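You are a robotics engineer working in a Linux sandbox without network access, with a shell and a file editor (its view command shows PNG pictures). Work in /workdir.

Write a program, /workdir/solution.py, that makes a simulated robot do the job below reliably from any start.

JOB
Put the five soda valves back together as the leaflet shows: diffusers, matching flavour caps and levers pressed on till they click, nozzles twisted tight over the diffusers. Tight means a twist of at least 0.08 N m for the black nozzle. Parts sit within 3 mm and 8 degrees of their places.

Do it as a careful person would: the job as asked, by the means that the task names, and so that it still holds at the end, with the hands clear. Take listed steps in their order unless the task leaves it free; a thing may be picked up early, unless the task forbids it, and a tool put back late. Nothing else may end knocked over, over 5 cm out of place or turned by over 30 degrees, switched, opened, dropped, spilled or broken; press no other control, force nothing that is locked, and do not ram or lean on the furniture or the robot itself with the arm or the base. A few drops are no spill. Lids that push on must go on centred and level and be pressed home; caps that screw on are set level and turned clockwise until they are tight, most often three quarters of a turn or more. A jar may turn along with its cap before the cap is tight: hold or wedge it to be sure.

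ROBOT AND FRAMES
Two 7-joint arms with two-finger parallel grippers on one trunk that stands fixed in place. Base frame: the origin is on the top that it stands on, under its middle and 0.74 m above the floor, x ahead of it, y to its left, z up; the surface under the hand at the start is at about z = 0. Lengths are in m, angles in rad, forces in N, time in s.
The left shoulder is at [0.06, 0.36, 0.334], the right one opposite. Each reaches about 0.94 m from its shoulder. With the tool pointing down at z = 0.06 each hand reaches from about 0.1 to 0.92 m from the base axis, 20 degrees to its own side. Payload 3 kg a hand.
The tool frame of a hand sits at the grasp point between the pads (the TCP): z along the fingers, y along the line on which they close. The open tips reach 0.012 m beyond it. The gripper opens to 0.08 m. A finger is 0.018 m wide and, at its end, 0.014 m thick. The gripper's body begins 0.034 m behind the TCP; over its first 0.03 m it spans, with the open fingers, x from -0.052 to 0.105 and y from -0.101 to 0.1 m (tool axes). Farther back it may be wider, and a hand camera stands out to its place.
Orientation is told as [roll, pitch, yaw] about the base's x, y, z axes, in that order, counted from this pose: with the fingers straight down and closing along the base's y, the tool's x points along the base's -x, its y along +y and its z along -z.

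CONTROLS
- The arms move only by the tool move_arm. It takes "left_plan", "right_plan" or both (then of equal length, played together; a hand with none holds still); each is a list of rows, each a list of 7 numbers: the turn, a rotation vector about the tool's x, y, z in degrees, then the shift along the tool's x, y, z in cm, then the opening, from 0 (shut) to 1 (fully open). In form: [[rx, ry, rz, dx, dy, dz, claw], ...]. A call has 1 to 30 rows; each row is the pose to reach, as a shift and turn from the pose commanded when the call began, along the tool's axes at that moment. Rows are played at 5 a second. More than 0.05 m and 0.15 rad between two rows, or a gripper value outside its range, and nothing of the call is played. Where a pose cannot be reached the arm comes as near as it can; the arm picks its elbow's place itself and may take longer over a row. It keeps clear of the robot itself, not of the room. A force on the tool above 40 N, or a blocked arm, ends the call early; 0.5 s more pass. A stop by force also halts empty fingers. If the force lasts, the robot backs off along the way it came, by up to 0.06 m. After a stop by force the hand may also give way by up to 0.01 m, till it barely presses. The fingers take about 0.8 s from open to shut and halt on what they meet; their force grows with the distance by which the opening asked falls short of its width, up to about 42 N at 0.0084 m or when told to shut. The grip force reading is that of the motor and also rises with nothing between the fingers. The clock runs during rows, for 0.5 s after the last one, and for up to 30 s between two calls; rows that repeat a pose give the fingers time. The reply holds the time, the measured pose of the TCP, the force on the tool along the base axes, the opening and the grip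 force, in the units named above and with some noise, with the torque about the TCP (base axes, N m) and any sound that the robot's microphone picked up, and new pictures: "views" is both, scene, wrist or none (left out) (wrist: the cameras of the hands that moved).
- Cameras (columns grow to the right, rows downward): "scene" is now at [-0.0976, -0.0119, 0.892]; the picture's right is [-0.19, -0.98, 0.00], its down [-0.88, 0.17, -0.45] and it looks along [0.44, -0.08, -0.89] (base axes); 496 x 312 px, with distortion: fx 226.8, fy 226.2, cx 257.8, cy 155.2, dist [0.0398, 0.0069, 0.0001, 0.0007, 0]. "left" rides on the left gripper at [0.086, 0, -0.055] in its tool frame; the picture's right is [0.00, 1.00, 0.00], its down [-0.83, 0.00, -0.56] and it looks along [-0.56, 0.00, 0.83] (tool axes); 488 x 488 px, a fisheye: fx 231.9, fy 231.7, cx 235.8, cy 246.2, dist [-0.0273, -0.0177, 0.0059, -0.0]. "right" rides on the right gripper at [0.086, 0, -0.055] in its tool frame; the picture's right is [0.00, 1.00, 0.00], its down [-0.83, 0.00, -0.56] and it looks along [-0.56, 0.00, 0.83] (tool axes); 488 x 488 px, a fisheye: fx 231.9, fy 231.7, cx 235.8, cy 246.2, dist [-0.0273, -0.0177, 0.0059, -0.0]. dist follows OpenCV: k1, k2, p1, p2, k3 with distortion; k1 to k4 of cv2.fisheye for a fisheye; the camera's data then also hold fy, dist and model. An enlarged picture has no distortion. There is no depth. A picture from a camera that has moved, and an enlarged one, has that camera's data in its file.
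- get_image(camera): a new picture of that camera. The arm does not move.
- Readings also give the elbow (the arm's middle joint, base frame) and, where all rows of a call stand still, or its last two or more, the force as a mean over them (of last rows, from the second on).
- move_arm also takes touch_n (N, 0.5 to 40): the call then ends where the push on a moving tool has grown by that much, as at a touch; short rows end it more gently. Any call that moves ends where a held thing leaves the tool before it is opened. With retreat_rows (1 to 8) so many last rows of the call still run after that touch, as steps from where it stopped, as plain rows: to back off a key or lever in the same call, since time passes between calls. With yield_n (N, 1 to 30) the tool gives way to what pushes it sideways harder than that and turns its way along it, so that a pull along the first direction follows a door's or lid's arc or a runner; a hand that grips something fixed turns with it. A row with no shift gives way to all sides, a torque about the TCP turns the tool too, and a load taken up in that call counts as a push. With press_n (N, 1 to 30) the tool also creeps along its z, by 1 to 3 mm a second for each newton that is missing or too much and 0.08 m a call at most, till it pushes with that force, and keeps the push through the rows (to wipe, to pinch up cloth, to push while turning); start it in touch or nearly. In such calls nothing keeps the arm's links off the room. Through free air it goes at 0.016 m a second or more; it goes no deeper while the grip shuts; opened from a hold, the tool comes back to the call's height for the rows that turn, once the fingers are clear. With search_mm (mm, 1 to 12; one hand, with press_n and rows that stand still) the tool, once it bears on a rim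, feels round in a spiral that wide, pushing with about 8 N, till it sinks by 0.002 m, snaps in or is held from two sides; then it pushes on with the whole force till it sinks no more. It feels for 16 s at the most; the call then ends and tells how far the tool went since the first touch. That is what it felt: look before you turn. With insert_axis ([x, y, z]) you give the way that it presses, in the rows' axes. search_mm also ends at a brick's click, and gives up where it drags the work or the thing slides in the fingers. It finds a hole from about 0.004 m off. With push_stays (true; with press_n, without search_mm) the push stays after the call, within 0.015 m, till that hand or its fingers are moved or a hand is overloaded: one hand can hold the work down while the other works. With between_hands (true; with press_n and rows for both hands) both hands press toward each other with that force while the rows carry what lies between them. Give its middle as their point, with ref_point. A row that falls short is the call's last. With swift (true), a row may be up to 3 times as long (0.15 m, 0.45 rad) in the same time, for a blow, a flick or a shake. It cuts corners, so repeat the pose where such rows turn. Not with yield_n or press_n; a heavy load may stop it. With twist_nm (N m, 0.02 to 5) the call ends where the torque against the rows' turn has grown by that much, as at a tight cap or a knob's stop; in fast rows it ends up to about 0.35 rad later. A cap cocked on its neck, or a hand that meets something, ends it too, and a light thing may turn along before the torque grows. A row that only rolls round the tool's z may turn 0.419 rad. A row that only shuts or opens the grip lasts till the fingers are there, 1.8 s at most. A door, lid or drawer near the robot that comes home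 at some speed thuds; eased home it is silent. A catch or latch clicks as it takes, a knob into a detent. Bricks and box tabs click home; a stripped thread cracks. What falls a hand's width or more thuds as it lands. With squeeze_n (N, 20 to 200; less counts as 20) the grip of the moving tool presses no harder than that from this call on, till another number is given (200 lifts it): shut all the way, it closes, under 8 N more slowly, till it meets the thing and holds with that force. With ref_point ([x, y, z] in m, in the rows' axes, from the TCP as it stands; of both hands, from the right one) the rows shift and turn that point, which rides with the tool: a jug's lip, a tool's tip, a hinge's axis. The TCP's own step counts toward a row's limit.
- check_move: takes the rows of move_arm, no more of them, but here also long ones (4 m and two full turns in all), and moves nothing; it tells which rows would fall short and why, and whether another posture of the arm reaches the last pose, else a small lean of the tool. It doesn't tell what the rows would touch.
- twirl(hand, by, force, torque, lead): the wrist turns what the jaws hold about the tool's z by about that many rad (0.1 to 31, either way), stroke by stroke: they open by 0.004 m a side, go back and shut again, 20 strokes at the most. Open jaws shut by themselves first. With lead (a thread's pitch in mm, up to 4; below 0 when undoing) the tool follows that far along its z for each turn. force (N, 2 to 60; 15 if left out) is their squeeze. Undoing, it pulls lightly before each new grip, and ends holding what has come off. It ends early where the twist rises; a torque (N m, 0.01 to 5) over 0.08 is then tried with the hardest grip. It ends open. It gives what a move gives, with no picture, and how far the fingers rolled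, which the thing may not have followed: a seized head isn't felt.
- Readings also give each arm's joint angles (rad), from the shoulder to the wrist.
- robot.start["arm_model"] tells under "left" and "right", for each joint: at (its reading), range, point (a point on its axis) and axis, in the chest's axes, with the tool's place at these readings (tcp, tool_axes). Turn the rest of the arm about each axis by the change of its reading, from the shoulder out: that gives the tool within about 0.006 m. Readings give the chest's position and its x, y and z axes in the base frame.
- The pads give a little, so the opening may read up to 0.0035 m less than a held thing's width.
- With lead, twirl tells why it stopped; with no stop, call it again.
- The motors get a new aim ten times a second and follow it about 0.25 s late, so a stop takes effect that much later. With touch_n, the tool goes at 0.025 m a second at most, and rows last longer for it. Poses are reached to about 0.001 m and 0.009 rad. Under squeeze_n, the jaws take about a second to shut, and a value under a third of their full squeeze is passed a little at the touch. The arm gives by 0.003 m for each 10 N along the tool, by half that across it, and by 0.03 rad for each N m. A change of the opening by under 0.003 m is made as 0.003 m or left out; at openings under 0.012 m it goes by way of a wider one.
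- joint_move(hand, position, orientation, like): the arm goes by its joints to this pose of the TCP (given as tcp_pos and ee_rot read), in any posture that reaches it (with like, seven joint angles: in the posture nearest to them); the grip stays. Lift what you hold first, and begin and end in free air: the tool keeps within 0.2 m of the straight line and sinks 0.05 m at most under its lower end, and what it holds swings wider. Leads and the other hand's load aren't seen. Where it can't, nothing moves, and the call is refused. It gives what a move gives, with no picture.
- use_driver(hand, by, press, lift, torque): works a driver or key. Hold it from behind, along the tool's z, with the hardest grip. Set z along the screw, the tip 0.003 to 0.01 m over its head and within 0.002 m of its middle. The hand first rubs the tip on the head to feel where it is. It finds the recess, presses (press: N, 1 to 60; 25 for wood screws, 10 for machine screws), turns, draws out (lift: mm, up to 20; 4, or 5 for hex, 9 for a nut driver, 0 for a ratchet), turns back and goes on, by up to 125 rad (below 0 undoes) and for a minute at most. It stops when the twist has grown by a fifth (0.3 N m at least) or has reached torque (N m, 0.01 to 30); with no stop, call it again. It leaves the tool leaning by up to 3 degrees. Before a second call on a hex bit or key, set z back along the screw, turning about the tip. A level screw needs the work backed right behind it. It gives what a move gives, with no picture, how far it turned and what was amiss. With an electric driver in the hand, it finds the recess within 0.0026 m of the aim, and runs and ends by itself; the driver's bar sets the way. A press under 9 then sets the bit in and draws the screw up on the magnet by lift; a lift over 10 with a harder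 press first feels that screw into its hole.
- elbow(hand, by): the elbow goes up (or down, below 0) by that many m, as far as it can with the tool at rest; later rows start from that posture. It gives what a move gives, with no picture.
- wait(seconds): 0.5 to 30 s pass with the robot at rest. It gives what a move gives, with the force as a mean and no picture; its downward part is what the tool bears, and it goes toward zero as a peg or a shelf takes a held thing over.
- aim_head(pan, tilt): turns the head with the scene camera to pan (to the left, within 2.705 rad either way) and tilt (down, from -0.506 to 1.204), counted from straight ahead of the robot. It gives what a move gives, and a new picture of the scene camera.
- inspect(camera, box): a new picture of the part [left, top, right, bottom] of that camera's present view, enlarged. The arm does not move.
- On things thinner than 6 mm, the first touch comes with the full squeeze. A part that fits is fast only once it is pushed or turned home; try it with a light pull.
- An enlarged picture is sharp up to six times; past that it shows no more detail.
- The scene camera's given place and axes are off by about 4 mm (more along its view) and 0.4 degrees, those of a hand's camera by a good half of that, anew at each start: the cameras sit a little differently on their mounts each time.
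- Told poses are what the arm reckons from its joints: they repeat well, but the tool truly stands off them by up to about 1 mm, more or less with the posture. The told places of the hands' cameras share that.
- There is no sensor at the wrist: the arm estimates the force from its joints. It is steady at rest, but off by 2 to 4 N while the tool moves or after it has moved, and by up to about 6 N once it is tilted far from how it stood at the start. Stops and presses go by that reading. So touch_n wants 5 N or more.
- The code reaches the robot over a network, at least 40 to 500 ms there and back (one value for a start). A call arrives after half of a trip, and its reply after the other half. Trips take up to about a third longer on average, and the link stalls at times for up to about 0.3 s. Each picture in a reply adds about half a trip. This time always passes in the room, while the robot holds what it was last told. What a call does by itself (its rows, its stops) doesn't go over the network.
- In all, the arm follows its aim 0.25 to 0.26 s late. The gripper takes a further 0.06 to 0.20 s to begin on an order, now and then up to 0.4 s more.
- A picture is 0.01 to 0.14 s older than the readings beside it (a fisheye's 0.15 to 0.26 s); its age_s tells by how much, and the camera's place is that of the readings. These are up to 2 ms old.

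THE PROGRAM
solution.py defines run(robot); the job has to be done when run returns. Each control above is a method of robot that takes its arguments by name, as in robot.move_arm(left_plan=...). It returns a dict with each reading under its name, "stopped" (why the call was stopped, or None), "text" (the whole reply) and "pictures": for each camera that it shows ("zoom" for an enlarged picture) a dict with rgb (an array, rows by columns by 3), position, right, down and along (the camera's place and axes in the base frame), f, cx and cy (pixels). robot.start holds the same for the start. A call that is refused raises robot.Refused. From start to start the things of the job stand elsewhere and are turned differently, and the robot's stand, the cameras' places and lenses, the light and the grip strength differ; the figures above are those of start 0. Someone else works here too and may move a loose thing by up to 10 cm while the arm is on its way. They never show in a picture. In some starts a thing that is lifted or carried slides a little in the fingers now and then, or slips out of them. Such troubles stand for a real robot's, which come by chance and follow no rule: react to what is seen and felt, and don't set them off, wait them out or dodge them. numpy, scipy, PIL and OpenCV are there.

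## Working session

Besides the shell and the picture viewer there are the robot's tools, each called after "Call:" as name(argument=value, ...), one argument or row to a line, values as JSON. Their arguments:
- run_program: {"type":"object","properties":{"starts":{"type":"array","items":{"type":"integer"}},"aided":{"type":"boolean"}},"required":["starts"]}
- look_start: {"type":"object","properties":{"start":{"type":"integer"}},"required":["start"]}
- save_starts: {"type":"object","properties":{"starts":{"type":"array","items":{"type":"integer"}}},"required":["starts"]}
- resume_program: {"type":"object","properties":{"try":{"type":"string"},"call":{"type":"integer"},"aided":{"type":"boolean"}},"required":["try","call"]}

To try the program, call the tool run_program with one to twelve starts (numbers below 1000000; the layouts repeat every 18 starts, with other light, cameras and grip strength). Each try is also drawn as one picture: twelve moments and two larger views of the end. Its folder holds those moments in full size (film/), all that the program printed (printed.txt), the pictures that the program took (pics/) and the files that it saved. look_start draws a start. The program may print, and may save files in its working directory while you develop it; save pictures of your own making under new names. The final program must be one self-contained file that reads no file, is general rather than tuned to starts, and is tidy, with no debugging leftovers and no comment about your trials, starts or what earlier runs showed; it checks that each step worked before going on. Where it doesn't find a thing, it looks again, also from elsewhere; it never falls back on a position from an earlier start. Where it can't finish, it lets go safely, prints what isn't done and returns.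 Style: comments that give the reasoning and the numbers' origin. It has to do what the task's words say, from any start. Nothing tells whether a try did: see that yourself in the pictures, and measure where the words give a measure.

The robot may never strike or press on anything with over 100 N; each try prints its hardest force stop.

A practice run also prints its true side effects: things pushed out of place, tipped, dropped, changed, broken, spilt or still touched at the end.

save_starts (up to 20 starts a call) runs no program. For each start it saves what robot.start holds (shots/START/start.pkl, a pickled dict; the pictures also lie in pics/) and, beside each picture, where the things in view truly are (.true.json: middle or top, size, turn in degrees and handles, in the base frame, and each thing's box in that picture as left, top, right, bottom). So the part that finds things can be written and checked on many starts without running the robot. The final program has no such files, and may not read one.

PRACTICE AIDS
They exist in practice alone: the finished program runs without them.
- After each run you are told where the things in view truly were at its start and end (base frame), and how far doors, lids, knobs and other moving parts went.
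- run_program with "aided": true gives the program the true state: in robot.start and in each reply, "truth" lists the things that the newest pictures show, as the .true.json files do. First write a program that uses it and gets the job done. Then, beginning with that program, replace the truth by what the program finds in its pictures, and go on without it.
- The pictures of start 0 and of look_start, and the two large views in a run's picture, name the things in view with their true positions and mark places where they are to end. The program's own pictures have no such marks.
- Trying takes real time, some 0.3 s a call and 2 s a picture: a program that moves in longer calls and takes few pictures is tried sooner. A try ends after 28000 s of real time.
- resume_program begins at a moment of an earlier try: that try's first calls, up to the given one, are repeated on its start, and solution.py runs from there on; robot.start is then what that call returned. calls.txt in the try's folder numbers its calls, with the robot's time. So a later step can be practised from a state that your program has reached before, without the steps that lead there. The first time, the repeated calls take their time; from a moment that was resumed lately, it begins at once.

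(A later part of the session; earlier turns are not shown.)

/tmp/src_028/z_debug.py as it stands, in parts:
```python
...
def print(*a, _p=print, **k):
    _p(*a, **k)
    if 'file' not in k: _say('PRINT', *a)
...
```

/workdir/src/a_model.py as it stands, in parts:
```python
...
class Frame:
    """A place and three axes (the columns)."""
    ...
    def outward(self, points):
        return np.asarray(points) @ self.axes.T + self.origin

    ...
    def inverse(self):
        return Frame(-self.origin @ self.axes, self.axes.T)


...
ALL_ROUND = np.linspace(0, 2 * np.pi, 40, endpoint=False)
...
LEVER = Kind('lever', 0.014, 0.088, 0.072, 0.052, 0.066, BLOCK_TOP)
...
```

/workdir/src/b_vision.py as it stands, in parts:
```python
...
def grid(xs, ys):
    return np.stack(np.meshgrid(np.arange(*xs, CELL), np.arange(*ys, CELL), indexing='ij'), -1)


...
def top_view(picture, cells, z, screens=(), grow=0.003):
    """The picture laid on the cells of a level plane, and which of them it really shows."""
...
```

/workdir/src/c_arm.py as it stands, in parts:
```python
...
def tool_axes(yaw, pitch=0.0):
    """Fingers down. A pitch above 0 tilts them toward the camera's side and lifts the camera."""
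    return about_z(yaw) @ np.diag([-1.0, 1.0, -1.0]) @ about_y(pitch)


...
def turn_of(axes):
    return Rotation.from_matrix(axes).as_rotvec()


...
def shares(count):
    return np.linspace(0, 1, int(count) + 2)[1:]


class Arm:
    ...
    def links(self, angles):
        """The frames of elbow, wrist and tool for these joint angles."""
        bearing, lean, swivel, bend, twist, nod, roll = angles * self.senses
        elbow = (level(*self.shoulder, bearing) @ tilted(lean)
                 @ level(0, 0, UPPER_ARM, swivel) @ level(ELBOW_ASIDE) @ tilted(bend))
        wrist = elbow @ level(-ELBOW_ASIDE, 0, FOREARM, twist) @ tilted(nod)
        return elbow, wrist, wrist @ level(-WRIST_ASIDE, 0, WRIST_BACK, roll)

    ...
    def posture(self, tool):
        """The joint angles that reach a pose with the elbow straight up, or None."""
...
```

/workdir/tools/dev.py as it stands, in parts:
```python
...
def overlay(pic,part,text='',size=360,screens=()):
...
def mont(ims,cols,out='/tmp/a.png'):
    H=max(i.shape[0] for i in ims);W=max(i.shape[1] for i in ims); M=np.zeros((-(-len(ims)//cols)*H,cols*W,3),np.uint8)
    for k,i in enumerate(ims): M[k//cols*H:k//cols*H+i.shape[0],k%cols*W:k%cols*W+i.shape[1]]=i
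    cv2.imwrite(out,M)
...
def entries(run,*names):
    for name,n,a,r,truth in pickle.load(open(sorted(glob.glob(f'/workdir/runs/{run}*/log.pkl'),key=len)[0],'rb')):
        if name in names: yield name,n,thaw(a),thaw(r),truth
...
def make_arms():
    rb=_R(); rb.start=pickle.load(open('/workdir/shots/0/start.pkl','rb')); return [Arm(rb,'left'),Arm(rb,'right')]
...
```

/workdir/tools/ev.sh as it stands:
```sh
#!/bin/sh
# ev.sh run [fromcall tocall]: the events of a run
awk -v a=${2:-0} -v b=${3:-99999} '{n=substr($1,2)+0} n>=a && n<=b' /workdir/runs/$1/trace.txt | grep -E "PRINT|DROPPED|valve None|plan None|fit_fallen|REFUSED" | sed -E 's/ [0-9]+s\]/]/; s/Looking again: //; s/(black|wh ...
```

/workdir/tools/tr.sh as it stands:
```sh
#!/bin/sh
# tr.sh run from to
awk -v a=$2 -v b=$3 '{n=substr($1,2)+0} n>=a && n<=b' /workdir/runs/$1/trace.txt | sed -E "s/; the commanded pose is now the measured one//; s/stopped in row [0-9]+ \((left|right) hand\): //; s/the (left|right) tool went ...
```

Call:
run_program(
  starts=[39,44,45,46,47,49],
  aided=true,
)

```text
start 39: the program ran to its end; ended at 1712 s after 956 calls; force stops 0; side effects: pressed on walls with the arm or base; picture: runs/029_start39/film.png
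truly, at the start (base frame, m): white diffuser middle [0.09, 0.22, 0.011], turned -11.0 degrees; white diffuser middle [0.442, 0.333, 0.011], turned 175.0 degrees; white diffuser middle [0.241, 0.093, 0.011], turned 118.0 degrees; white diffuser middle [0.206, 0.153, 0.011], turned 30.0 degrees; white diffuser middle [0.235, 0.246, 0.011], turned 46.0 degrees; black nozzle middle [0.314, 0.224, 0.022], turned -159.0 degrees; black nozzle middle [0.401, 0.194, 0.022], turned 144.0 degrees; black nozzle middle [0.448, 0.282, 0.022], turned -2.0 degrees; black nozzle middle [0.472, -0.024, 0.022], turned -30.0 degrees; black nozzle middle [0.221, 0.386, 0.022], turned -161.0 degrees; brown flavour cap middle [0.653, -0.269, 0.009], turned -95.0 degrees; orange flavour cap middle [0.328, -0.313, 0.009], turned -18.0 degrees; blue flavour cap middle [0.521, -0.263, 0.009], turned 27.0 degrees; green flavour cap middle [0.383, -0.402, 0.009], turned -33.0 degrees; red flavour cap middle [0.313, -0.242, 0.009], turned 56.0 degrees; cup lever middle [0.425, -0.305, 0.05], turned -90.0 degrees
truly, at the end (base frame, m): white diffuser middle [0.365, 0.106, 0.067], turned 71.0 degrees; black nozzle middle [0.365, -0.166, 0.072], turned 34.0 degrees; black nozzle middle [0.365, -0.03, 0.072], turned 91.0 degrees; black nozzle middle [0.365, 0.106, 0.072], turned -169.0 degrees; black nozzle middle [0.365, 0.038, 0.072], turned -148.0 degrees; black nozzle middle [0.365, -0.098, 0.072], turned 41.0 degrees; brown flavour cap middle [0.313, 0.106, 0.059], turned -180.0 degrees; orange flavour cap middle [0.313, 0.038, 0.059], turned 93.0 degrees; blue flavour cap middle [0.313, -0.03, 0.059], turned -171.0 degrees; green flavour cap middle [0.313, -0.098, 0.059], turned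 -62.0 degrees; red flavour cap middle [0.313, -0.166, 0.059], turned 162.0 degrees; cup lever middle [0.417, 0.106, 0.094], turned -90.0 degrees; cup lever middle [0.425, -0.365, 0.05], turned -90.0 degrees; cup lever middle [0.425, -0.425, 0.05], turned -90.0 degrees; cup lever middle [0.314, -0.359, 0.004], turned -36.0 degrees; cup lever middle [0.485, -0.395, 0.05], turned -90.0 degrees
Looking again: the white diffuser slipped out of the fingers
Looking again: the orange cap slipped out of the fingers
Looking again: the black lever slipped out of the fingers
Looking again: the black lever slipped out of the fingers
Looking again: the left arm does not get there
Looking again: the left arm does not get there
Looking again: the left arm does not get there
Looking again: the left arm does not get there
Looking again: the left arm does not get there
Looking again: the left arm does not get there
Looking again: the left arm does not get there
Looking again: the left arm does not get there
Looking again: the left arm does not get there
Looking again: the left arm does not get there
Giving up: the left arm does not get there
Not done: the lever of the red valve.
Not done: the lever of the green valve.
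Not done: the lever of the blue valve.
Not done: the lever of the orange valve.
calls 956 clock 1712.3 real 1808

start 44: the program ran to its end; ended at 2423 s after 1475 calls; force stops 1, the hardest at 40 N; side effects: none; picture: runs/029_start44/film.png
truly, at the start (base frame, m): white diffuser middle [0.345, 0.349, 0.011], turned -127.0 degrees; white diffuser middle [0.467, 0.115, 0.011], turned 19.0 degrees; white diffuser middle [0.434, 0.249, 0.011], turned -22.0 degrees; white diffuser middle [0.451, 0.348, 0.011], turned 166.0 degrees; white diffuser middle [0.314, 0.39, 0.011], turned -128.0 degrees; black nozzle middle [0.31, 0.222, 0.022], turned -71.0 degrees; black nozzle middle [0.266, 0.153, 0.022], turned -77.0 degrees; black nozzle middle [0.49, -0.15, 0.022], turned -136.0 degrees; black nozzle middle [0.168, 0.168, 0.022], turned 29.0 degrees; black nozzle middle [0.442, 0.194, 0.022], turned 119.0 degrees; brown flavour cap middle [0.188, -0.055, 0.009], turned 39.0 degrees; orange flavour cap middle [0.259, -0.194, 0.009], turned 93.0 degrees; blue flavour cap middle [0.098, -0.231, 0.009], turned 24.0 degrees; green flavour cap middle [0.372, -0.485, 0.009], turned 97.0 degrees; red flavour cap middle [0.252, -0.072, 0.009], turned 140.0 degrees; cup lever middle [0.425, -0.305, 0.05], turned -90.0 degrees
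truly, at the end (base frame, m): white diffuser middle [0.365, 0.038, 0.067], turned 20.0 degrees; white diffuser middle [0.365, 0.106, 0.067], turned 59.0 degrees; black nozzle middle [0.365, 0.106, 0.072], turned 12.0 degrees; black nozzle middle [0.365, -0.098, 0.072], turned 159.0 degrees; black nozzle middle [0.365, 0.038, 0.072], turned -53.0 degrees; black nozzle middle [0.365, -0.03, 0.072], turned -174.0 degrees; black nozzle middle [0.365, -0.166, 0.072], turned 61.0 degrees; brown flavour cap middle [0.313, 0.106, 0.059], turned 20.0 degrees; orange flavour cap middle [0.313, 0.038, 0.059], turned 117.0 degrees; blue flavour cap middle [0.313, -0.03, 0.059], turned 160.0 degrees; green flavour cap middle [0.313, -0.098, 0.059], turned 88.0 degrees; red flavour cap middle [0.313, -0.166, 0.059], turned 127.0 degrees; cup lever middle [0.417, 0.106, 0.094], turned -90.0 degrees; cup lever middle [0.417, -0.03, 0.094], turned -90.0 degrees; cup lever middle [0.417, -0.166, 0.094], turned 90.0 degrees; cup lever middle [0.367, -0.303, 0.014], turned -120.0 degrees
Looking again: the white diffuser slipped out of the fingers
Looking again: the black nozzle has slid to the very tips of the fingers
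Looking again: the brown cap slipped out of the fingers
Looking again: the black lever slipped out of the fingers
Looking again: the black lever slipped out of the fingers
Looking again: stopped in row 2 (right hand): the force on the tool changed by as much as was asked; the commanded pose now lies on the row's line, as far along as the tool got
Looking again: stopped in row 2 (right hand): the force on the tool passed its limit at 40 N (the readings are from after the stop); the commanded pose is now the measured one
Looking again: no lever is in view and in reach
Looking again: no lever is in view and in reach
Looking again: the black lever is not where it was
Looking again: the black lever is not where it was
Looking again: no lever is in view and in reach
Looking again: the black lever is not where it was
Looking again: the black lever is not where it was
Looking again: no lever is in view and in reach
Looking again: the black lever is not where it was
Looking again: no lever is in view and in reach
Looking again: no lever is in view and in reach
Giving up: no lever is in view and in reach
Not done: the lever of the orange valve.
calls 1475 clock 2422.7 real 2449

start 45: the program ran to its end; ended at 1596 s after 860 calls; force stops 0; side effects: valve lever3 on the floor; picture: runs/029_start45/film.png
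truly, at the start (base frame, m): white diffuser middle [0.586, 0.243, 0.011], turned -104.0 degrees; white diffuser middle [0.223, 0.371, 0.011], turned -127.0 degrees; white diffuser middle [0.28, 0.372, 0.011], turned 150.0 degrees; white diffuser middle [0.301, 0.447, 0.011], turned 65.0 degrees; white diffuser middle [0.283, 0.511, 0.011], turned 135.0 degrees; black nozzle middle [0.379, 0.346, 0.022], turned -111.0 degrees; black nozzle middle [0.104, 0.122, 0.022], turned -154.0 degrees; black nozzle middle [0.476, 0.016, 0.022], turned -101.0 degrees; black nozzle middle [0.265, 0.12, 0.022], turned 47.0 degrees; black nozzle middle [0.357, 0.278, 0.022], turned -92.0 degrees; brown flavour cap middle [0.406, -0.252, 0.009], turned 47.0 degrees; orange flavour cap middle [0.194, -0.102, 0.009], turned -168.0 degrees; blue flavour cap middle [0.52, -0.274, 0.009], turned -65.0 degrees; green flavour cap middle [0.457, -0.213, 0.009], turned 19.0 degrees; red flavour cap middle [0.293, -0.313, 0.009], turned 100.0 degrees; cup lever middle [0.425, -0.305, 0.05], turned -90.0 degrees
truly, at the end (base frame, m): white diffuser middle [0.365, -0.03, 0.067], turned -98.0 degrees; white diffuser middle [0.365, -0.166, 0.067], turned 76.0 degrees; white diffuser middle [0.365, -0.098, 0.067], turned -174.0 degrees; black nozzle middle [0.365, 0.106, 0.072], turned 41.0 degrees; black nozzle middle [0.365, 0.038, 0.072], turned 39.0 degrees; black nozzle middle [0.365, -0.098, 0.072], turned 20.0 degrees; black nozzle middle [0.365, -0.03, 0.072], turned -177.0 degrees; black nozzle middle [0.365, -0.166, 0.072], turned 116.0 degrees; brown flavour cap middle [0.313, 0.106, 0.059], turned 132.0 degrees; orange flavour cap middle [0.313, 0.038, 0.059], turned -168.0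 degrees; blue flavour cap middle [0.313, -0.03, 0.059], turned 81.0 degrees; green flavour cap middle [0.313, -0.098, 0.059], turned 79.0 degrees; red flavour cap middle [0.313, -0.166, 0.059], turned 172.0 degrees; cup lever middle [0.417, -0.166, 0.094], turned -90.0 degrees; cup lever middle [0.425, -0.365, 0.05], turned -90.0 degrees; cup lever middle [0.425, -0.425, 0.05], turned -90.0 degrees
Looking again: the white diffuser slipped out of the fingers
Looking again: the red cap slipped out of the fingers
Looking again: the black lever slipped out of the fingers
Looking again: the right arm does not get there
Looking again: the right arm does not get there
Looking again: the right arm does not get there
Looking again: the right arm does not get there
Looking again: the right arm does not get there
Looking again: the right arm does not get there
Looking again: the right arm does not get there
Looking again: the right arm does not get there
Looking again: the right arm does not get there
Looking again: the right arm does not get there
Giving up: the right arm does not get there
Not done: the lever of the green valve.
Not done: the lever of the blue valve.
Not done: the lever of the orange valve.
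Not done: the lever of the brown valve.
calls 860 clock 1595.9 real 1766

start 46: the program ran to its end; ended at 2768 s after 1413 calls; force stops 0; side effects: none; picture: runs/029_start46/film.png
truly, at the start (base frame, m): white diffuser middle [0.294, 0.442, 0.011], turned -16.0 degrees; white diffuser middle [0.472, 0.543, 0.011], turned 139.0 degrees; white diffuser middle [0.249, 0.308, 0.011], turned 72.0 degrees; white diffuser middle [0.234, 0.216, 0.011], turned 45.0 degrees; white diffuser middle [0.546, 0.152, 0.011], turned -118.0 degrees; black nozzle middle [0.333, 0.497, 0.022], turned -29.0 degrees; black nozzle middle [0.492, 0.042, 0.022], turned 107.0 degrees; black nozzle middle [0.214, 0.382, 0.022], turned 0.0 degrees; black nozzle middle [0.506, 0.285, 0.022], turned -113.0 degrees; black nozzle middle [0.576, 0.444, 0.022], turned -14.0 degrees; brown flavour cap middle [0.497, -0.022, 0.009], turned 7.0 degrees; orange flavour cap middle [0.359, -0.217, 0.009], turned -12.0 degrees; blue flavour cap middle [0.243, -0.341, 0.009], turned -127.0 degrees; green flavour cap middle [0.213, -0.262, 0.009], turned 37.0 degrees; red flavour cap middle [0.487, -0.378, 0.009], turned 26.0 degrees; cup lever middle [0.425, -0.205, 0.05], turned -90.0 degrees
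truly, at the end (base frame, m): white diffuser middle [0.365, 0.002, 0.067], turned 19.0 degrees; white diffuser middle [0.365, 0.07, 0.067], turned 122.0 degrees; white diffuser middle [0.365, -0.066, 0.067], turned 45.0 degrees; black nozzle middle [0.365, 0.07, 0.072], turned 107.0 degrees; black nozzle middle [0.365, 0.138, 0.072], turned 169.0 degrees; black nozzle middle [0.365, 0.002, 0.072], turned 32.0 degrees; black nozzle middle [0.365, -0.066, 0.072], turned 39.0 degrees; black nozzle middle [0.365, 0.206, 0.072], turned 139.0 degrees; brown flavour cap middle [0.313, 0.206, 0.059], turned -167.0 degrees; orange flavour cap middle [0.313, 0.138, 0.059], turned 16.0 degrees; blue flavour cap middle [0.313, 0.07, 0.059], turned 18.0 degrees; green flavour cap middle [0.313, 0.002, 0.059], turned -130.0 degrees; red flavour cap middle [0.313, -0.066, 0.059], turned 45.0 degrees; cup lever middle [0.417, 0.138, 0.094], turned -90.0 degrees; cup lever middle [0.417, -0.066, 0.094], turned -90.0 degrees; cup lever middle [0.417, 0.206, 0.094], turned -90.0 degrees
Looking again: the white diffuser slipped out of the fingers
Looking again: the white diffuser slipped out of the fingers
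Looking again: the red cap slipped out of the fingers
Looking again: the black lever slipped out of the fingers
Looking again: the black lever slipped out of the fingers
Looking again: no lever is in view and in reach
Looking again: no lever is in view and in reach
Looking again: no lever is in view and in reach
Looking again: no lever is in view and in reach
Looking again: no lever is in view and in reach
Looking again: no lever is in view and in reach
Looking again: no lever is in view and in reach
Looking again: no lever is in view and in reach
Looking again: no lever is in view and in reach
Looking again: no lever is in view and in reach
Looking again: no lever is in view and in reach
Giving up: no lever is in view and in reach
Not done: the lever of the blue valve.
calls 1410 clock 2767.4 real 2550

start 47: the program ran to its end; ended at 917 s after 562 calls; force stops 0; side effects: none; picture: runs/029_start47/film.png
truly, at the start (base frame, m): white diffuser middle [0.385, 0.278, 0.011], turned 155.0 degrees; white diffuser middle [0.303, 0.547, 0.011], turned 126.0 degrees; white diffuser middle [0.506, 0.113, 0.011], turned -95.0 degrees; black nozzle middle [0.408, 0.37, 0.022], turned 156.0 degrees; black nozzle middle [0.23, 0.427, 0.022], turned -78.0 degrees; black nozzle middle [0.565, 0.465, 0.022], turned -160.0 degrees; black nozzle middle [0.48, 0.282, 0.022], turned 88.0 degrees; black nozzle middle [0.504, 0.027, 0.022], turned 137.0 degrees; brown flavour cap middle [0.498, -0.083, 0.009], turned -147.0 degrees; orange flavour cap middle [0.116, -0.179, 0.009], turned -9.0 degrees; blue flavour cap middle [0.369, -0.148, 0.009], turned -98.0 degrees; green flavour cap middle [0.24, -0.095, 0.009], turned 54.0 degrees; red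 flavour cap middle [0.541, -0.256, 0.009], turned 112.0 degrees; cup lever middle [0.425, -0.205, 0.05], turned -90.0 degrees; cup lever middle [0.425, -0.265, 0.05], turned -90.0 degrees; cup lever middle [0.425, -0.325, 0.05], turned -90.0 degrees
truly, at the end (base frame, m): white diffuser middle [0.365, 0.07, 0.067], turned -115.0 degrees; white diffuser middle [0.365, -0.066, 0.067], turned 106.0 degrees; white diffuser middle [0.148, 0.43, 0.009], turned -159.0 degrees; white diffuser middle [0.365, 0.138, 0.067], turned -126.0 degrees; white diffuser middle [0.365, 0.206, 0.067], turned -116.0 degrees; black nozzle middle [0.408, 0.37, 0.022], turned 156.0 degrees; black nozzle middle [0.32, 0.562, 0.022], turned -78.0 degrees; black nozzle middle [0.565, 0.465, 0.022], turned -160.0 degrees; black nozzle middle [0.48, 0.282, 0.022], turned 88.0 degrees; black nozzle middle [0.504, 0.027, 0.022], turned 137.0 degrees; brown flavour cap middle [0.498, -0.083, 0.009], turned -147.0 degrees; orange flavour cap middle [0.116, -0.179, 0.009], turned -9.0 degrees; blue flavour cap middle [0.369, -0.148, 0.009], turned -98.0 degrees; green flavour cap middle [0.24, -0.095, 0.009], turned 54.0 degrees; red flavour cap middle [0.541, -0.256, 0.009], turned 112.0 degrees; cup lever middle [0.425, -0.205, 0.05], turned -90.0 degrees
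Looking again: the white diffuser slipped out of the fingers
Looking again: no diffuser is in view and in reach
Looking again: no diffuser is in view and in reach
Looking again: no diffuser is in view and in reach
Looking again: no diffuser is in view and in reach
Looking again: no diffuser is in view and in reach
Looking again: no diffuser is in view and in reach
Looking again: no diffuser is in view and in reach
Looking again: no diffuser is in view and in reach
Looking again: no diffuser is in view and in reach
Looking again: no diffuser is in view and in reach
Looking again: no diffuser is in view and in reach
Giving up: no diffuser is in view and in reach
Not done: the diffuser of the green valve.
Not done: the nozzle of the red valve.
Not done: the nozzle of the green valve.
Not done: the nozzle of the blue valve.
Not done: the nozzle of the orange valve.
Not done: the nozzle of the brown valve.
Not done: the cap of the red valve.
Not done: the cap of the green valve.
Not done: the cap of the blue valve.
Not done: the cap of the orange valve.
Not done: the cap of the brown valve.
Not done: the lever of the red valve.
Not done: the lever of the green valve.
Not done: the lever of the blue valve.
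Not done: the lever of the orange valve.
Not done: the lever of the brown valve.
calls 562 clock 916.6 real 1163

start 49: the program ran to its end; ended at 2016 s after 1151 calls; force stops 1, the hardest at 40 N; side effects: pressed on walls with the arm or base; picture: runs/029_start49/film.png
truly, at the start (base frame, m): white diffuser middle [0.322, 0.353, 0.011], turned 62.0 degrees; white diffuser middle [0.535, 0.291, 0.011], turned 20.0 degrees; white diffuser middle [0.29, 0.413, 0.011], turned 58.0 degrees; white diffuser middle [0.444, 0.52, 0.011], turned 137.0 degrees; white diffuser middle [0.256, 0.32, 0.011], turned 139.0 degrees; black nozzle middle [0.46, 0.215, 0.022], turned 0.0 degrees; black nozzle middle [0.591, 0.494, 0.022], turned -114.0 degrees; black nozzle middle [0.204, 0.489, 0.022], turned -122.0 degrees; black nozzle middle [0.466, 0.097, 0.022], turned 146.0 degrees; black nozzle middle [0.376, 0.431, 0.022], turned 153.0 degrees; brown flavour cap middle [0.629, -0.224, 0.009], turned 16.0 degrees; orange flavour cap middle [0.158, -0.276, 0.009], turned 29.0 degrees; blue flavour cap middle [0.352, -0.274, 0.009], turned 138.0 degrees; green flavour cap middle [0.231, -0.406, 0.009], turned 82.0 degrees; red flavour cap middle [0.145, -0.022, 0.009], turned -144.0 degrees; cup lever middle [0.425, -0.205, 0.05], turned -90.0 degrees
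truly, at the end (base frame, m): black nozzle middle [0.365, 0.138, 0.072], turned 36.0 degrees; black nozzle middle [0.365, 0.206, 0.072], turned 98.0 degrees; black nozzle middle [0.365, 0.002, 0.072], turned 157.0 degrees; black nozzle middle [0.365, 0.07, 0.072], turned -2.0 degrees; black nozzle middle [0.365, -0.066, 0.072], turned -56.0 degrees; brown flavour cap middle [0.313, 0.206, 0.059], turned -45.0 degrees; orange flavour cap middle [0.313, 0.138, 0.059], turned -99.0 degrees; blue flavour cap middle [0.313, 0.07, 0.059], turned 138.0 degrees; green flavour cap middle [0.313, 0.002, 0.059], turned -88.0 degrees; red flavour cap middle [0.313, -0.066, 0.059], turned 119.0 degrees; cup lever middle [0.417, 0.07, 0.094], turned -90.0 degrees; cup lever middle [0.388, -0.243, 0.007], turned 157.0 degrees; cup lever middle [0.417, -0.066, 0.094], turned -90.0 degrees; cup lever middle [0.485, -0.235, 0.05], turned -90.0 degrees; cup lever middle [0.362, -0.313, 0.004], turned 20.0 degrees
Looking again: the white diffuser slipped out of the fingers
Looking again: the black nozzle slipped out of the fingers
Looking again: the black nozzle is not where it was
Looking again: the red cap slipped out of the fingers
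Looking again: the left arm does not get there
Looking again: the right arm does not get there
Looking again: the black lever slipped out of the fingers
Looking again: the black lever slipped out of the fingers
Looking again: stopped in row 2 (right hand): the force on the tool changed by as much as was asked; the commanded pose now lies on the row's line, as far along as the tool got
Looking again: stopped (right hand): the arm was blocked (forearm on something outside); the commanded pose is now the measured one
Looking again: the right arm does not get there
Looking again: the right arm does not get there
Looking again: the right arm does not get there
Looking again: the right arm does not get there
Looking again: the right arm does not get there
Looking again: the right arm does not get there
Looking again: the right arm does not get there
Looking again: the right arm does not get there
Looking again: the right arm does not get there
Giving up: the right arm does not get there
Not done: the lever of the green valve.
Not done: the lever of the orange valve.
Not done: the lever of the brown valve.
calls 1149 clock 2015.9 real 2267
```

```bash
cd /workdir; for s in 39 49 45; do echo == $s; N=$(grep "DROPPED lever" runs/029_start$s/trace.txt | head -1 | sed -E 's/^\[([0-9]+).*/\1/'); W=200 tools/ev.sh 029_start$s $N | uniq -f1 | head -$([ $s = 45 ] && echo 8 || echo 17); grep table_bounds runs/029_start$s/trace.txt; done
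```

```text
== 39
[827] DROPPED lever [0.338 -0.336 0.192]
[828] PRINT the lever slipped out of the fingers
[846] fit_fallen lever [0.315 -0.351 0.003] sup 0.73 axis [-0.38 0.92 0. ] vs truth [-91. -482.1 -90.2] tilt 0
[846] plan lever [0.315 -0.351] right to [0.485 -0.335 0.006 ] grips 1 pitch 48 cost 4.52
[857] fit_fallen lever [0.315 -0.349 0.003] sup 0.66 axis [-0.38 0.93 0. ] vs truth [-92. -480.1 -90.2] tilt 0
[894] DROPPED lever [0.351 -0.336 0.193]
[895] PRINT the lever slipped out of the fingers
[912] fit_fallen lever [0.298 -0.380 0.003] sup 0.71 axis [-0.59 -0.81 0. ] vs truth [-102.5 -464.9 -90.2] tilt 0
[912] plan lever [0.298 -0.380] left to [0.343 0.371 0.003] grips 1 pitch 0 cost 19.95
[918] fit_fallen lever [0.296 -0.383 0.003] sup 0.60 axis [-0.58 -0.81 0. ] vs truth [-105.2 -467.8 -90.2] tilt 0
[924] PRINT the left arm does not get there
[944] PRINT Giving up: the left arm does not get there
[956] PRINT Not done: the lever of the red valve.
[956] PRINT Not done: the lever of the green valve.
[956] PRINT Not done: the lever of the blue valve.
[956] PRINT Not done: the lever of the orange valve.
[956] PRINT calls 956 clock 1712.3 real 1808
[15 14s] table_bounds (array([ 0.  , -0.69]), array([0.8  , 0.612])) 2.8s
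== 49
[973] DROPPED lever [0.335 -0.302 0.191]
[974] PRINT the lever slipped out of the fingers
[991] fit_fallen lever [0.352 -0.286 0.003] sup 0.84 axis [-0.24 0.97 0. ] vs truth [0.7 0. -0.2] tilt 90
[1010] DROPPED lever [0.350 -0.264 0.193]
[1011] PRINT the lever slipped out of the fingers
[1049] plan lever [0.352 -0.286] right to [0.425 -0.205 0.006 ] grips 1 pitch 40 cost 4.36
[1056] fit_fallen lever [0.351 -0.286 0.003] sup 0.63 axis [-0.25 0.97 0. ] vs truth [9. -50.2 -10.2] tilt 90
[1059] PRINT stopped in row 2 (right hand): the force on the tool changed by as much as was asked; the commanded pose now lies on the row's line, as far along as the tool got
[1075] fit_fallen lever [0.342 -0.232 0.003] sup 0.71 axis [-0.03 1. 0. ] vs truth [3.6 -1.2 -5.2] tilt 96
[1081] fit_fallen lever [0.355 -0.287 0.003] sup 0.72 axis [-0.23 0.97 0. ] vs truth [21.8 -55. -5.2] tilt 96
[1081] plan lever [0.342 -0.232] right to [0.425 -0.205 0.006 ] grips 1 pitch 40 cost 5.68
[1102] REFUSED joint_move [0.387787354152628, -0.20450148079701, 0.1309020537554508] it found no way there; nothing moved
[1104] REFUSED joint_move [0.4059963146242894, -0.195865367118534, 0.3308554885608514] it found no way there; nothing moved
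[1106] PRINT stopped (right hand): the arm was blocked (forearm on something outside); the commanded pose is now the measured one
[1108] PRINT the right arm does not get there
[1126] PRINT Giving up: the right arm does not get there
[1149] PRINT Not done: the lever of the green valve.
[15 13s] table_bounds (array([ 0.  , -0.59]), array([0.794, 0.704])) 3.4s
== 45
[780] DROPPED lever [0.337 -0.336 0.193]
[781] PRINT the lever slipped out of the fingers
[799] fit_fallen lever [0.321 -0.371 0.003] sup 0.64 axis [-0.11 0.99 0. ] vs truth [-92.2 -231.4 -90.2] tilt 0
[799] plan lever [0.321 -0.371] right to [0.343 0.355 0.003] grips 1 pitch 40 cost 27.05
[816] PRINT the right arm does not get there
[836] PRINT Giving up: the right arm does not get there
[860] PRINT Not done: the lever of the green valve.
[860] PRINT Not done: the lever of the blue valve.
[15 15s] table_bounds (array([ 0.   , -0.686]), array([0.792, 0.614])) 2.4s
```

```bash
cd /workdir; W=135 tools/tr.sh 029_start39 859 872;echo; W=135 tools/tr.sh 029_start39 923 928; echo; W=135 tools/tr.sh 029_start49 1092 1108; echo;  W=135 tools/tr.sh 029_start45 800 819 | awk 'NR%2==0'
```

```text
[859 1518s] . move_ r  [0.3142 -0.3487 0.0477] [0.0 0.838 1.958] [-1.0 2.9 2.7] 0.0378 j3 -0.049 ['hardest press of base trunk or arm s
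[860 1520s] . move_ r {'touch_n': 12} [0.314 -0.348 0.0179] [0.002 0.838 1.96] [-0.9 1.0 3.5] 0.0378 j3 -0.049 ['hardest press of base 
[861 1521s] . move_ r {'press_n': 6} [0.3142 -0.3482 0.0169] [0.0 0.838 1.96] [-1.2 1.5 3.4] 0.0378 j3 -0.049 ['hardest press of base t
[862 1523s] . move_ r  [0.3142 -0.3482 0.0169] [0.002 0.838 1.96] [-1.1 1.6 3.5] 0.0273 j3 -0.049 ['hardest press of base trunk or arm 
[863 1524s] . move_ r  [0.3036 -0.3235 0.0696] [0.002 0.84 1.96] [0.3 0.2 2.3] 0.0273 j3 0.023 ['hardest press of base trunk or arm so 
[864 1527s] . joint r  [0.3234 -0.3203 0.24] [0.002 0.838 1.96] [-0.4 1.3 0.8] 0.0273 j3 0.003 ['hardest press of base trunk or arm so 
[865 1530s] . joint r  [0.4093 -0.3196 0.2682] [0.697 0.078 2.52] [-1.1 3.3 1.4] 0.0273 j3 -0.002 ['hardest press of base trunk or arm 
[866 1532s] . joint r  [0.5213 -0.3343 0.24] [0.0 -0.735 -3.115] [0.6 4.8 1.5] 0.0273 j3 0.016 ['hardest press of base trunk or arm so 
[867 1533s] . joint r  [0.5216 -0.3339 0.1345] [0.004 -0.733 -3.117] [1.4 3.7 2.2] 0.0273 j3 0.028 ['hardest press of base trunk or arm
[870 1535s] fit_held black lever [ 0.5086 -0.3349  0.1331] sup 0.82 moved [ 0.  -0.7  0. ] axis [-0.  0.  1.] vs truth [  91.6 -441. 12
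[871 1538s] . move_ r {'touch_n': 12} [0.498 -0.3344 0.1109] [0.004 -0.733 -3.117] [0.8 4.1 2.6] 0.0273 j3 0.031 ['hardest press of bas
[872 1539s] . move_ r {'touch_n': 12} [0.4987 -0.3345 0.103] [-0.008 -0.733 -3.11] [0.4 3.7 3.2] 0.0273 j3 0.033 ['hardest press of bas

[923 1652s] . move_ l  [0.2955 -0.3851 0.012] [0.0 -0.002 -2.199] [-1.6 1.3 5.0] 0.0273 j3 0.035 ['hardest press of base trunk or arm s
[924 1653s] . move_ l  [0.295 -0.3846 0.073] [0.0 0.0 -2.199] [-1.3 -1.1 0.0] 0.0273 j3 0.044 ['hardest press of base trunk or arm so f
[924 1653s] PRINT Looking again: the left arm does not get there
[925 1655s] . move_ l {'touch_n': 12} [0.2951 -0.3845 0.0847] [0.0 0.0 -2.199] [-2.3 -2.5 -1.4] 0.0273 j3 0.045 ['hardest press of base
[926 1656s] . move_ l  [0.2949 -0.3839 0.1503] [0.0 0.0 -2.199] [0.9 -1.5 -0.4] 0.0273 j3 0.056 ['hardest press of base trunk or arm so
[926 1656s] PRINT Looking again: the left arm does not get there
[927 1658s] . move_ l {'touch_n': 12} [0.2945 -0.3841 0.1616] [0.0 -0.002 -2.199] [1.0 -1.6 -0.9] 0.0273 j3 0.058 ['hardest press of ba
[928 1659s] . move_ l  [0.2948 -0.3843 0.2265] [0.0 0.0 -2.199] [-2.1 -1.1 -0.9] 0.0273 j3 0.066 ['hardest press of base trunk or arm s
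[928 1659s] PRINT Looking again: the left arm does not get there

[1092 1891s] fit_resting black lever [ 0.3408 -0.2336  0.0038] sup 0.72 moved [-2.1 -0.9  0. ] axis [-0.01  1. 0.  ] vs truth [ 1.2 -2.
[1094 1893s] . move_ r  [0.3405 -0.2325 0.048] [0.0 0.698 1.583] [-3.2 0.5 0.6] 0.0379 j3 -0.028 ['hardest press of base trunk or arm s
[1095 1895s] . move_ r {'touch_n': 12} [0.341 -0.2322 0.0178] [0.0 0.698 1.583] [-1.6 0.8 1.0] 0.0379 j3 -0.042 ['hardest press of base
[1096 1896s] . move_ r {'press_n': 6} [0.3407 -0.2322 0.0155] [0.0 0.698 1.583] [-1.4 0.2 1.9] 0.0379 j3 -0.042 ['hardest press of base
[1097 1897s] . move_ r  [0.3407 -0.2322 0.0155] [0.0 0.698 1.583] [-1.5 0.3 1.9] 0.0271 j3 -0.042 ['hardest press of base trunk or arm 
[1098 1899s] . move_ r  [0.3405 -0.2098 0.0719] [0.0 0.698 1.583] [-3.5 0.4 -0.5] 0.0271 j3 0.019 ['hardest press of base trunk or arm 
[1099 1900s] . joint r  [0.3404 -0.21 0.1305] [0.0 0.698 1.583] [-3.8 -0.4 -0.9] 0.0271 j3 0.044 ['hardest press of base trunk or arm s
[1100 1902s] . joint r  [0.3965 -0.2214 0.1388] [-0.169 0.794 1.974] [-4.5 0.1 0.6] 0.0271 j3 0.021 ['hardest press of base trunk or ar
[1101 1904s] . joint r  [0.4119 -0.2112 0.1413] [-0.143 0.874 2.518] [-3.2 -2.8 0.2] 0.0271 j3 -0.005 ['hardest press of base trunk or 
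[1102 1905s] . joint r  [0.3874 -0.2045 0.1306] [0.066 0.867 -3.084] [-3.6 0.1 2.5] 0.0271 j3 -0.035 ['hardest press of base trunk or a
[1102 1905s] REFUSED joint_move [0.3873787354152628 -0.204450148079701 0.13039020537554508] it found no way there; nothing moved
[1103 1907s] . joint r  [0.4007 -0.2017 0.222] [0.166 0.85 -3.073] [-3.4 0.7 1.4] 0.0271 j3 -0.005 ['hardest press of base trunk or arm
[1104 1909s] . joint r  [0.4054 -0.1958 0.3302] [0.063 0.868 -3.086] [-4.5 -1.4 1.9] 0.0271 j3 0.0 ['hardest press of base trunk or arm
[1104 1909s] REFUSED joint_move [0.40559963146242894 -0.1958865367118534 0.33018554885608514] it found no way there; nothing moved
[1105 1911s] . joint r  [0.4053 -0.1962 0.4195] [0.061 0.869 -3.087] [-4.7 -0.5 1.7] 0.0271 j3 -0.009 ['hardest press of base trunk or 
[1106 1914s] . joint r  [0.3961 -0.1995 0.4186] [0.024 -0.126 1.311] [-2.9 0.1 2.4] 0.0271 j3 -0.401 ['the right forearm leant on somet
[1106 1914s] PRINT Looking again: stopped (right hand): the arm was blocked (forearm on something outside)
[1107 1915s] . move_ r {'touch_n': 12} [0.3954 -0.1998 0.4294] [0.023 -0.126 1.311] [-2.1 0.9 0.6] 0.0271 j3 -0.393 ['the right forearm
[1108 1917s] . move_ r  [0.3955 -0.2046 0.4957] [0.028 -0.129 1.309] [-3.5 1.2 1.3] 0.0271 j3 -0.367 ['the right forearm leant on somet
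[1108 1917s] PRINT Looking again: the right arm does not get there

[801 1460s] . joint l  [0.5379 0.0248 0.4547] [0.11 0.154 0.007] [-0.2 -1.0 -1.0] 0.0796 j3 -0.005 ['hardest press of base trunk or arm
[804 1465s] . move_ r  [0.31 -0.3598 0.62] [0.002 0.382 0.0] [0.0 -0.4 -0.3] 0.0381 j3 0.002 ['hardest press of base trunk or arm so fa
[806 1469s] . joint r  [0.318 -0.3399 0.1303] [0.0 0.7 1.681] [-0.1 -0.1 1.1] 0.0381 j3 0.028 ['hardest press of base trunk or arm so f
[810 1472s] fit_resting black lever [ 0.3206 -0.3719  0.0038] sup 0.80 moved [-1.2 -0.8  0. ] axis [-0.11  0.99  0.  ] vs truth [ -93.6
[813 1476s] . move_ r {'touch_n': 12} [0.32 -0.3635 0.0179] [0.002 0.7 1.673] [-0.6 -0.7 0.9] 0.0381 j3 -0.04 ['hardest press of base t
[815 1479s] . move_ r  [0.32 -0.3634 0.0155] [0.002 0.7 1.673] [-0.8 -0.2 0.9] 0.0272 j3 -0.042 ['hardest press of base trunk or arm so
[816 1481s] PRINT Looking again: the right arm does not get there
[818 1484s] . move_ r  [0.3153 -0.3188 0.1413] [0.002 0.7 1.674] [0.3 -0.9 1.6] 0.0272 j3 0.086 ['hardest press of base trunk or arm so
[819 1486s] . move_ r {'touch_n': 12} [0.3154 -0.3192 0.1528] [0.002 0.7 1.672] [-0.2 -0.7 1.7] 0.0272 j3 0.084 ['hardest press of base
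```

```bash
cd /workdir; for r in runs/028_* runs/029_*; do echo $r $(grep -oE "hardest press[^']*" $r/trace.txt | uniq | tr '\n' ';' | sed 's/hardest press of base, trunk or arm so far//g'); done; for s in 39 45 49; do L=$(grep -n "hardest press" runs/029_start$s/trace.txt | head -1 | cut -d: -f1); sed -n "$((L-2)),${L}p" runs/029_start$s/trace.txt | cut -c1-330; done;  grep -m1 "leant" runs/029_start49/trace.txt; grep -m2 "leant" runs/029_start39/trace.txt
```

```text
runs/028_start21
runs/028_start29
runs/028_start31
runs/028_start34
runs/028_start36
runs/028_start37
runs/028_start39
runs/028_start4
runs/028_start42
runs/028_start43
runs/029_start39 : 152 N;
runs/029_start44
runs/029_start45 : 121 N;
runs/029_start46
runs/029_start47
runs/029_start49 : 175 N;
[828 1458s]    . move_ r  [0.3387, -0.3361, 0.1926] [-0.007, 0.202, 2.091] [0.0, 1.5, 2.2] 0.0 j3 -0.949 el 0.5522  
[828 1458s] PRINT Looking again: the black lever slipped out of the fingers
[829 1460s]    . move_ r  [0.3367, -0.3335, 0.241] [-0.011, 0.206, 2.091] [0.4, 0.5, 1.7] 0.0 j3 -0.757 el 0.5401 ['the right forearm leant on something, up to 152 N', 'hardest press of base, trunk or arm so far: 152 N', 'stopped in row 5 (right hand): the arm was blocked (forearm on something outside); the commanded pose is now
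[781 1418s]    . move_ r  [0.3377, -0.3361, 0.1934] [-0.002, 0.207, 2.106] [0.0, -1.4, 1.2] 0.0 j3 -0.962 el 0.545  
[781 1418s] PRINT Looking again: the black lever slipped out of the fingers
[782 1421s]    . move_ r  [0.3354, -0.3356, 0.2146] [0.007, 0.213, 2.119] [0.0, -0.4, -0.1] 0.0 j3 -0.84 el 0.548 ['the right forearm leant on something, up to 121 N', 'hardest press of base, trunk or arm so far: 121 N', 'stopped in row 4 (right hand): the arm was blocked (forearm on something outside); the commanded pose is now
[970 1705s]    . move_ r  [0.4861, -0.2958, 0.1436] [-0.002, 0.004, 1.548] [-2.3, -1.1, 1.1] 0.0074 j3 -0.188 el 0.649  
[971 1706s]    . move_ r  [0.4862, -0.2962, 0.1933] [0.003, 0.003, 1.548] [-2.9, 0.7, -0.5] 0.0074 j3 -0.187 el 0.6571  
[972 1709s]    . move_ r  [0.3359, -0.3024, 0.1923] [0.01, 0.22, 2.052] [-2.3, 0.2, 0.5] 0.0074 j3 -0.531 el 0.623 ['the right forearm leant on something, up to 302 N', 'hardest press of base, trunk or arm so far: 175 N', 'stopped in row 6 (right hand): the arm was blocked (forearm on something outside); the commanded pose is no
[972 1709s]    . move_ r  [0.3359, -0.3024, 0.1923] [0.01, 0.22, 2.052] [-2.3, 0.2, 0.5] 0.0074 j3 -0.531 el 0.623 ['the right forearm leant on something, up to 302 N', 'hardest press of base, trunk or arm so far: 175 N', 'stopped in row 6 (right hand): the arm was blocked (forearm on something outside); the commanded pose is now the measured one'] 
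[829 1460s]    . move_ r  [0.3367, -0.3335, 0.241] [-0.011, 0.206, 2.091] [0.4, 0.5, 1.7] 0.0 j3 -0.757 el 0.5401 ['the right forearm leant on something, up to 152 N', 'hardest press of base, trunk or arm so far: 152 N', 'stopped in row 5 (right hand): the arm was blocked (forearm on something outside); the commanded pose is now the measured one'] 
```

```bash
cd /workdir; cat > tools/elbow.py <<'E'
exec(open('/workdir/tools/dev.py').read())
import re
arms=dict(zip('lr',make_arms()))
def solve(arm,pos,rot,j3,q0=None):
    T=Frame(np.array(pos),Rotation.from_euler('xyz',rot).as_matrix()@tool_axes(0)); q=arm.posture(T)
    if q is None: q=q0
    def res(x,j):
        S=T.inverse()@arm.links(np.r_[x[:2],j,x[2:]])[2]; return np.r_[S.origin,0.2*turn_of(S.axes)]
    x=np.delete(q,2)
    for j in shares(abs(j3)/0.3)*j3: x=least_squares(res,x,args=(j,),max_nfev=8).x
    return np.r_[x[:2],j3,x[2:]]
def housing(arm,q):
    e=arm.links(q)[0]
    P=[(0.052*np.cos(a),y,0.052*np.sin(a)) for a in ALL_ROUND[::4] for y in (-.105,.105)]+[(-0.0825+0.055*np.cos(a),0.055*np.sin(a),z) for a in ALL_ROUND[::4] for z in (0.05,.124)]
    return e.outward(P)
if len(sys.argv)<2:
  for edge,pos,rot,j3 in ((-.59,(0.3359,-0.3024,0.1923),(0.01,0.22,2.052),-.531),(-.59,(0.3961,-0.1995,0.4186),(0.024,-0.126,1.311),-.401),(-.69,(0.3367,-0.3335,0.241),(-0.011,0.206,2.091),-.757),(-.69,(0.3354,-0.3356,0.2146),(0.007,0.213,2.119),-.84)):
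    q=solve(arms['r'],pos,rot,j3); H=housing(arms['r'],q); print(q,arms['r'].links(q)[0].origin,H[H[:,1].argmin()],edge)
for run in sys.argv[1:]:
    txt=open(f'/workdir/runs/{run}/trace.txt').read(); b=[float(x) for x in re.findall(r'-?\d+\.\d*',[l for l in txt.split('\n') if 'table_bounds' in l][0])]
    out={'l':[],'r':[]}; last={}
    for m in re.finditer(r'\[(\d+) \d+s\]    \. (\w+) (\w) (?:\{.*?\})? ?(\[.*?\]) (\[.*?\]) .*? j3 (\S+)',txt):
        h=m[3]; pos=eval(m[4]); j3=float(m[6])
        if np.hypot(*(np.array(pos)-arms[h].shoulder)[:2])>0.52: continue
        q=last[h]=solve(arms[h],pos,eval(m[5]),j3,last.get(h,arms[h].angles)); H=housing(arms[h],q)
        out[h].append((round(H[:,1].min()-b[1] if h=='r' else b[3]-H[:,1].max(),3),int(m[1]),j3,round(q[0],2),round(q[1],2)))
    print(run,b[1],b[3],*[tuple(map(float,min(out[h]))) for h in 'rl'],'max j3',max(abs(o[2]) for h in 'lr' for o in out[h]))
E
python tools/elbow.py; (python tools/elbow.py 028_start31 028_start4 024_start35 & python tools/elbow.py 028_start29 028_start36 028_start43; wait)
```

```text
028_start29 -0.588 0.712 (0.103, 63.0, -0.014, 0.36, -0.32) (0.131, 83.0, 0.014, -0.67, 0.3) max j3 0.613
028_start36 -0.788 0.51 (0.243, 529.0, -0.068, -0.45, 0.2) (0.023, 355.0, 0.017, 0.4, -0.34) max j3 0.372
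028_start43 -0.69 0.608 (0.199, 629.0, -0.016, -0.15, 0.1) (0.097, 296.0, 0.003, -0.22, 0.3) max j3 0.602
028_start31 -0.604 0.706 (0.095, 467.0, -0.019, -0.23, 0.21) (0.15, 376.0, -0.166, -0.48, 0.22) max j3 0.663
028_start4 -0.794 0.51 (0.264, 523.0, -0.119, -0.27, 0.27) (0.022, 107.0, -0.005, 0.4, -0.34) max j3 0.379
024_start35 -0.64 0.66 (0.101, 429.0, 0.035, -0.38, 0.31) (0.148, 387.0, -0.061, -0.22, 0.2) max j3 0.784Traceback (most recent call last):
  File "/workdir/tools/elbow.py", line 18, in <module>
    q=solve(arms['r'],pos,rot,j3); H=housing(arms['r'],q); print(q,arms['r'].links(q)[0].origin,H[H[:,1].argmin()],edge)
  File "/workdir/tools/elbow.py", line 9, in solve
    x=np.delete(q,2)
    raise IndexError(
        f"index {obj} is out of bounds for axis {axis} with "
        f"size {N}")
IndexError: index 2 is out of bounds for axis 0 with size 1
```

```bash
cd /workdir; sed -i "s/q=solve(arms\['r'\],pos,rot,j3);/q=solve(arms['r'],pos,rot,j3,np.array([0,-.2,0,2.7,0,.6,rot[2]]));/" tools/elbow.py; python tools/elbow.py; python - <<'E'
exec(open('/workdir/tools/dev.py').read())
f=sorted(glob.glob('/workdir/runs/029_start49/film/*')); g=sorted(glob.glob('/workdir/runs/028_start36/film/*')); print(len(f),cv2.imread(f[0]).shape)
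mont([cv2.resize(cv2.imread(x),(560,350)) for x in (f[10],g[3])],2)
E
```

```text
[ 0.7096 -0.6914 -0.531   3.0396 -0.7664  0.8466  5.0685] [-0.0243 -0.4871  0.623 ] [-0.0369 -0.6032  0.6142] -0.59
[ 0.8925 -0.6953 -0.401   2.4603 -0.1574  1.2617 -0.7022] [-0.0056 -0.4922  0.6255] [ 0.0165 -0.6073  0.6255] -0.59
[ 0.8692 -1.0612 -0.757   2.9959 -0.9255  1.2161  5.0319] [-0.0561 -0.5847  0.5407] [-0.0428 -0.6965  0.5083] -0.69
[ 0.8853 -1.0125 -0.84    3.0229 -1.0148  1.1611  5.0473] [-0.0439 -0.5836  0.5483] [-0.0351 -0.6955  0.5147] -0.69
12 (400, 640, 3)
```

View /tmp/a.png

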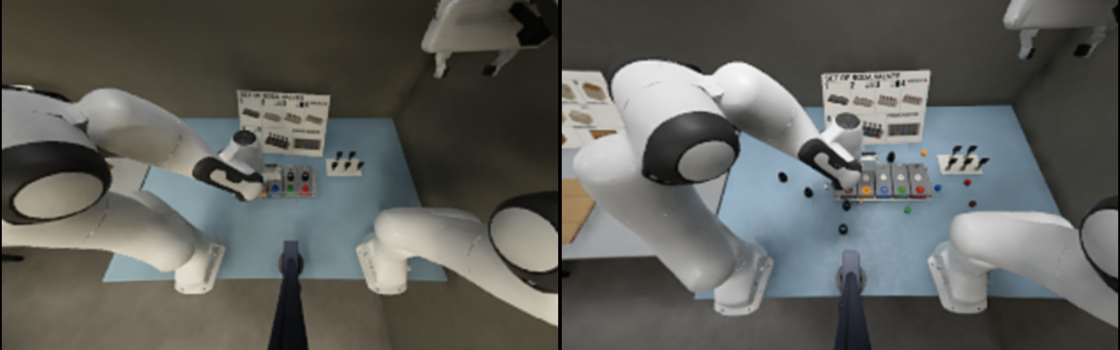

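```bash
cd /workdir; for s in 44 46; do echo == $s; N=$(grep "DROPPED lever" runs/029_start$s/trace.txt | head -1 | sed -E 's/^\[([0-9]+).*/\1/'); W=130 tools/ev.sh 029_start$s $N | uniq -f1 | grep -v slipped | head -$([ $s = 44 ] && echo 14 || echo 7); done; python - <<'E'
exec(open('/workdir/tools/dev.py').read())
ims=[]
E=list(entries('029_start44','fit_fallen','fit_resting'))
E=[e for e in E if e[2][1].kind is LEVER and e[2][1].tilt==90]
seen=set()
for e in E[::-1]:
    if e[1] not in seen: seen.add(e[1]); ims.insert(0,overlay(e[2][0],e[3][0],'%d %.2f'%(e[1],e[3][1]),280))
ims=ims[2:8]
e=[e for e in entries('029_start46','find_parts') if len(e[2][0])>4][-1]
cells=grid((0.2,0.7),(-0.4,0.25))
V=sorted((top_view(p,cells,0.02) for p in e[2][0]),key=lambda v:-v[1].mean())
ims+=[cv2.resize(v[0].astype(np.uint8)[::-1,::-1,::-1],(280,280)) for v in V[:2]]
mont(ims,4)
E
```

```text
== 44
[836] DROPPED lever [0.339 -0.425 0.194 ]
[857] fit_fallen lever [0.365 -0.379 0.003] sup 0.82 axis [-0.02 1. 0. ] vs truth [2.2 -0.4 -0.2] tilt 90
[871] DROPPED lever [0.349 -0.335 0.192]
[888] fit_fallen lever [0.584 0.143 0.003] sup 0.64 axis [-1. -0.03 0. ] vs truth [193.4 38.1 -90.2] tilt 0
[947] plan lever [0.365 -0.379] right to [0.425 -0.425 0.006 ] grips 1 pitch 40 cost 5.16
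[955] fit_fallen lever [0.363 -0.378 0.003] sup 0.57 axis [-0.04 1. 0. ] vs truth [-52.7 -510.5 -90.2] tilt 0
[958] PRINT stopped in row 2 (right hand): the force on the tool changed by as much as was asked; the commanded pose now lies on t
[974] fit_fallen lever [0.583 0.142 0.003] sup 0.64 axis [-1. -0.04 0. ] vs truth [193.2 37.8 -90.2] tilt 0
[974] plan lever [0.363 -0.378 ] right to [0.425 -0.425 0.006 ] grips 1 pitch 40 cost 4.83
[982] fit_fallen lever [0.363 -0.380 0.003] sup 0.58 axis [-0.02 1. 0. ] vs truth [-52.6 -512.9 -90.2] tilt 0
[985] PRINT stopped in row 2 (right hand): the force on the tool passed its limit at 40 N (the readings are from after the stop); 
[1001] fit_fallen lever [0.589 0.135 0.003] sup 0.63 axis [-0.33 0.95 0. ] vs truth [181.4 4.8 -90.2] tilt 0
[1001] plan lever [0.363 -0.380] right to [0.425 -0.425 0.006 ] grips 1 pitch 40 cost 4.86
[1009] fit_fallen lever [0.363 -0.380 0.003] sup 0.54 axis [-0.02 1. 0. ] vs truth [-52.6 -512.6 -90.2] tilt 0
== 46
[816] DROPPED lever [0.325 -0.233 0.193]
[833] fit_fallen lever [0.331 -0.215 0.003] sup 0.76 axis [-0.38 0.93 0. ] vs truth [-83.2 25.5 -46.2] tilt 0
[833] plan lever [0.331 -0.215 ] right to [0.425 -0.203 0.006 ] grips 1 pitch 40 cost 5.10
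[853] REFUSED joint_move [0.387728503982203, -0.20216194785439, 0.1307279680949958] it found no way there; nothing moved
[855] REFUSED joint_move [0.4053177751058215, -0.194625718649984, 0.3306078176848396] it found no way there; nothing moved
[856] REFUSED joint_move [0.3878667472883195, -0.2021303932387073, 0.420386252133338] it found no way there; nothing moved
[891] DROPPED lever [0.350 -0.203 0.192]
```

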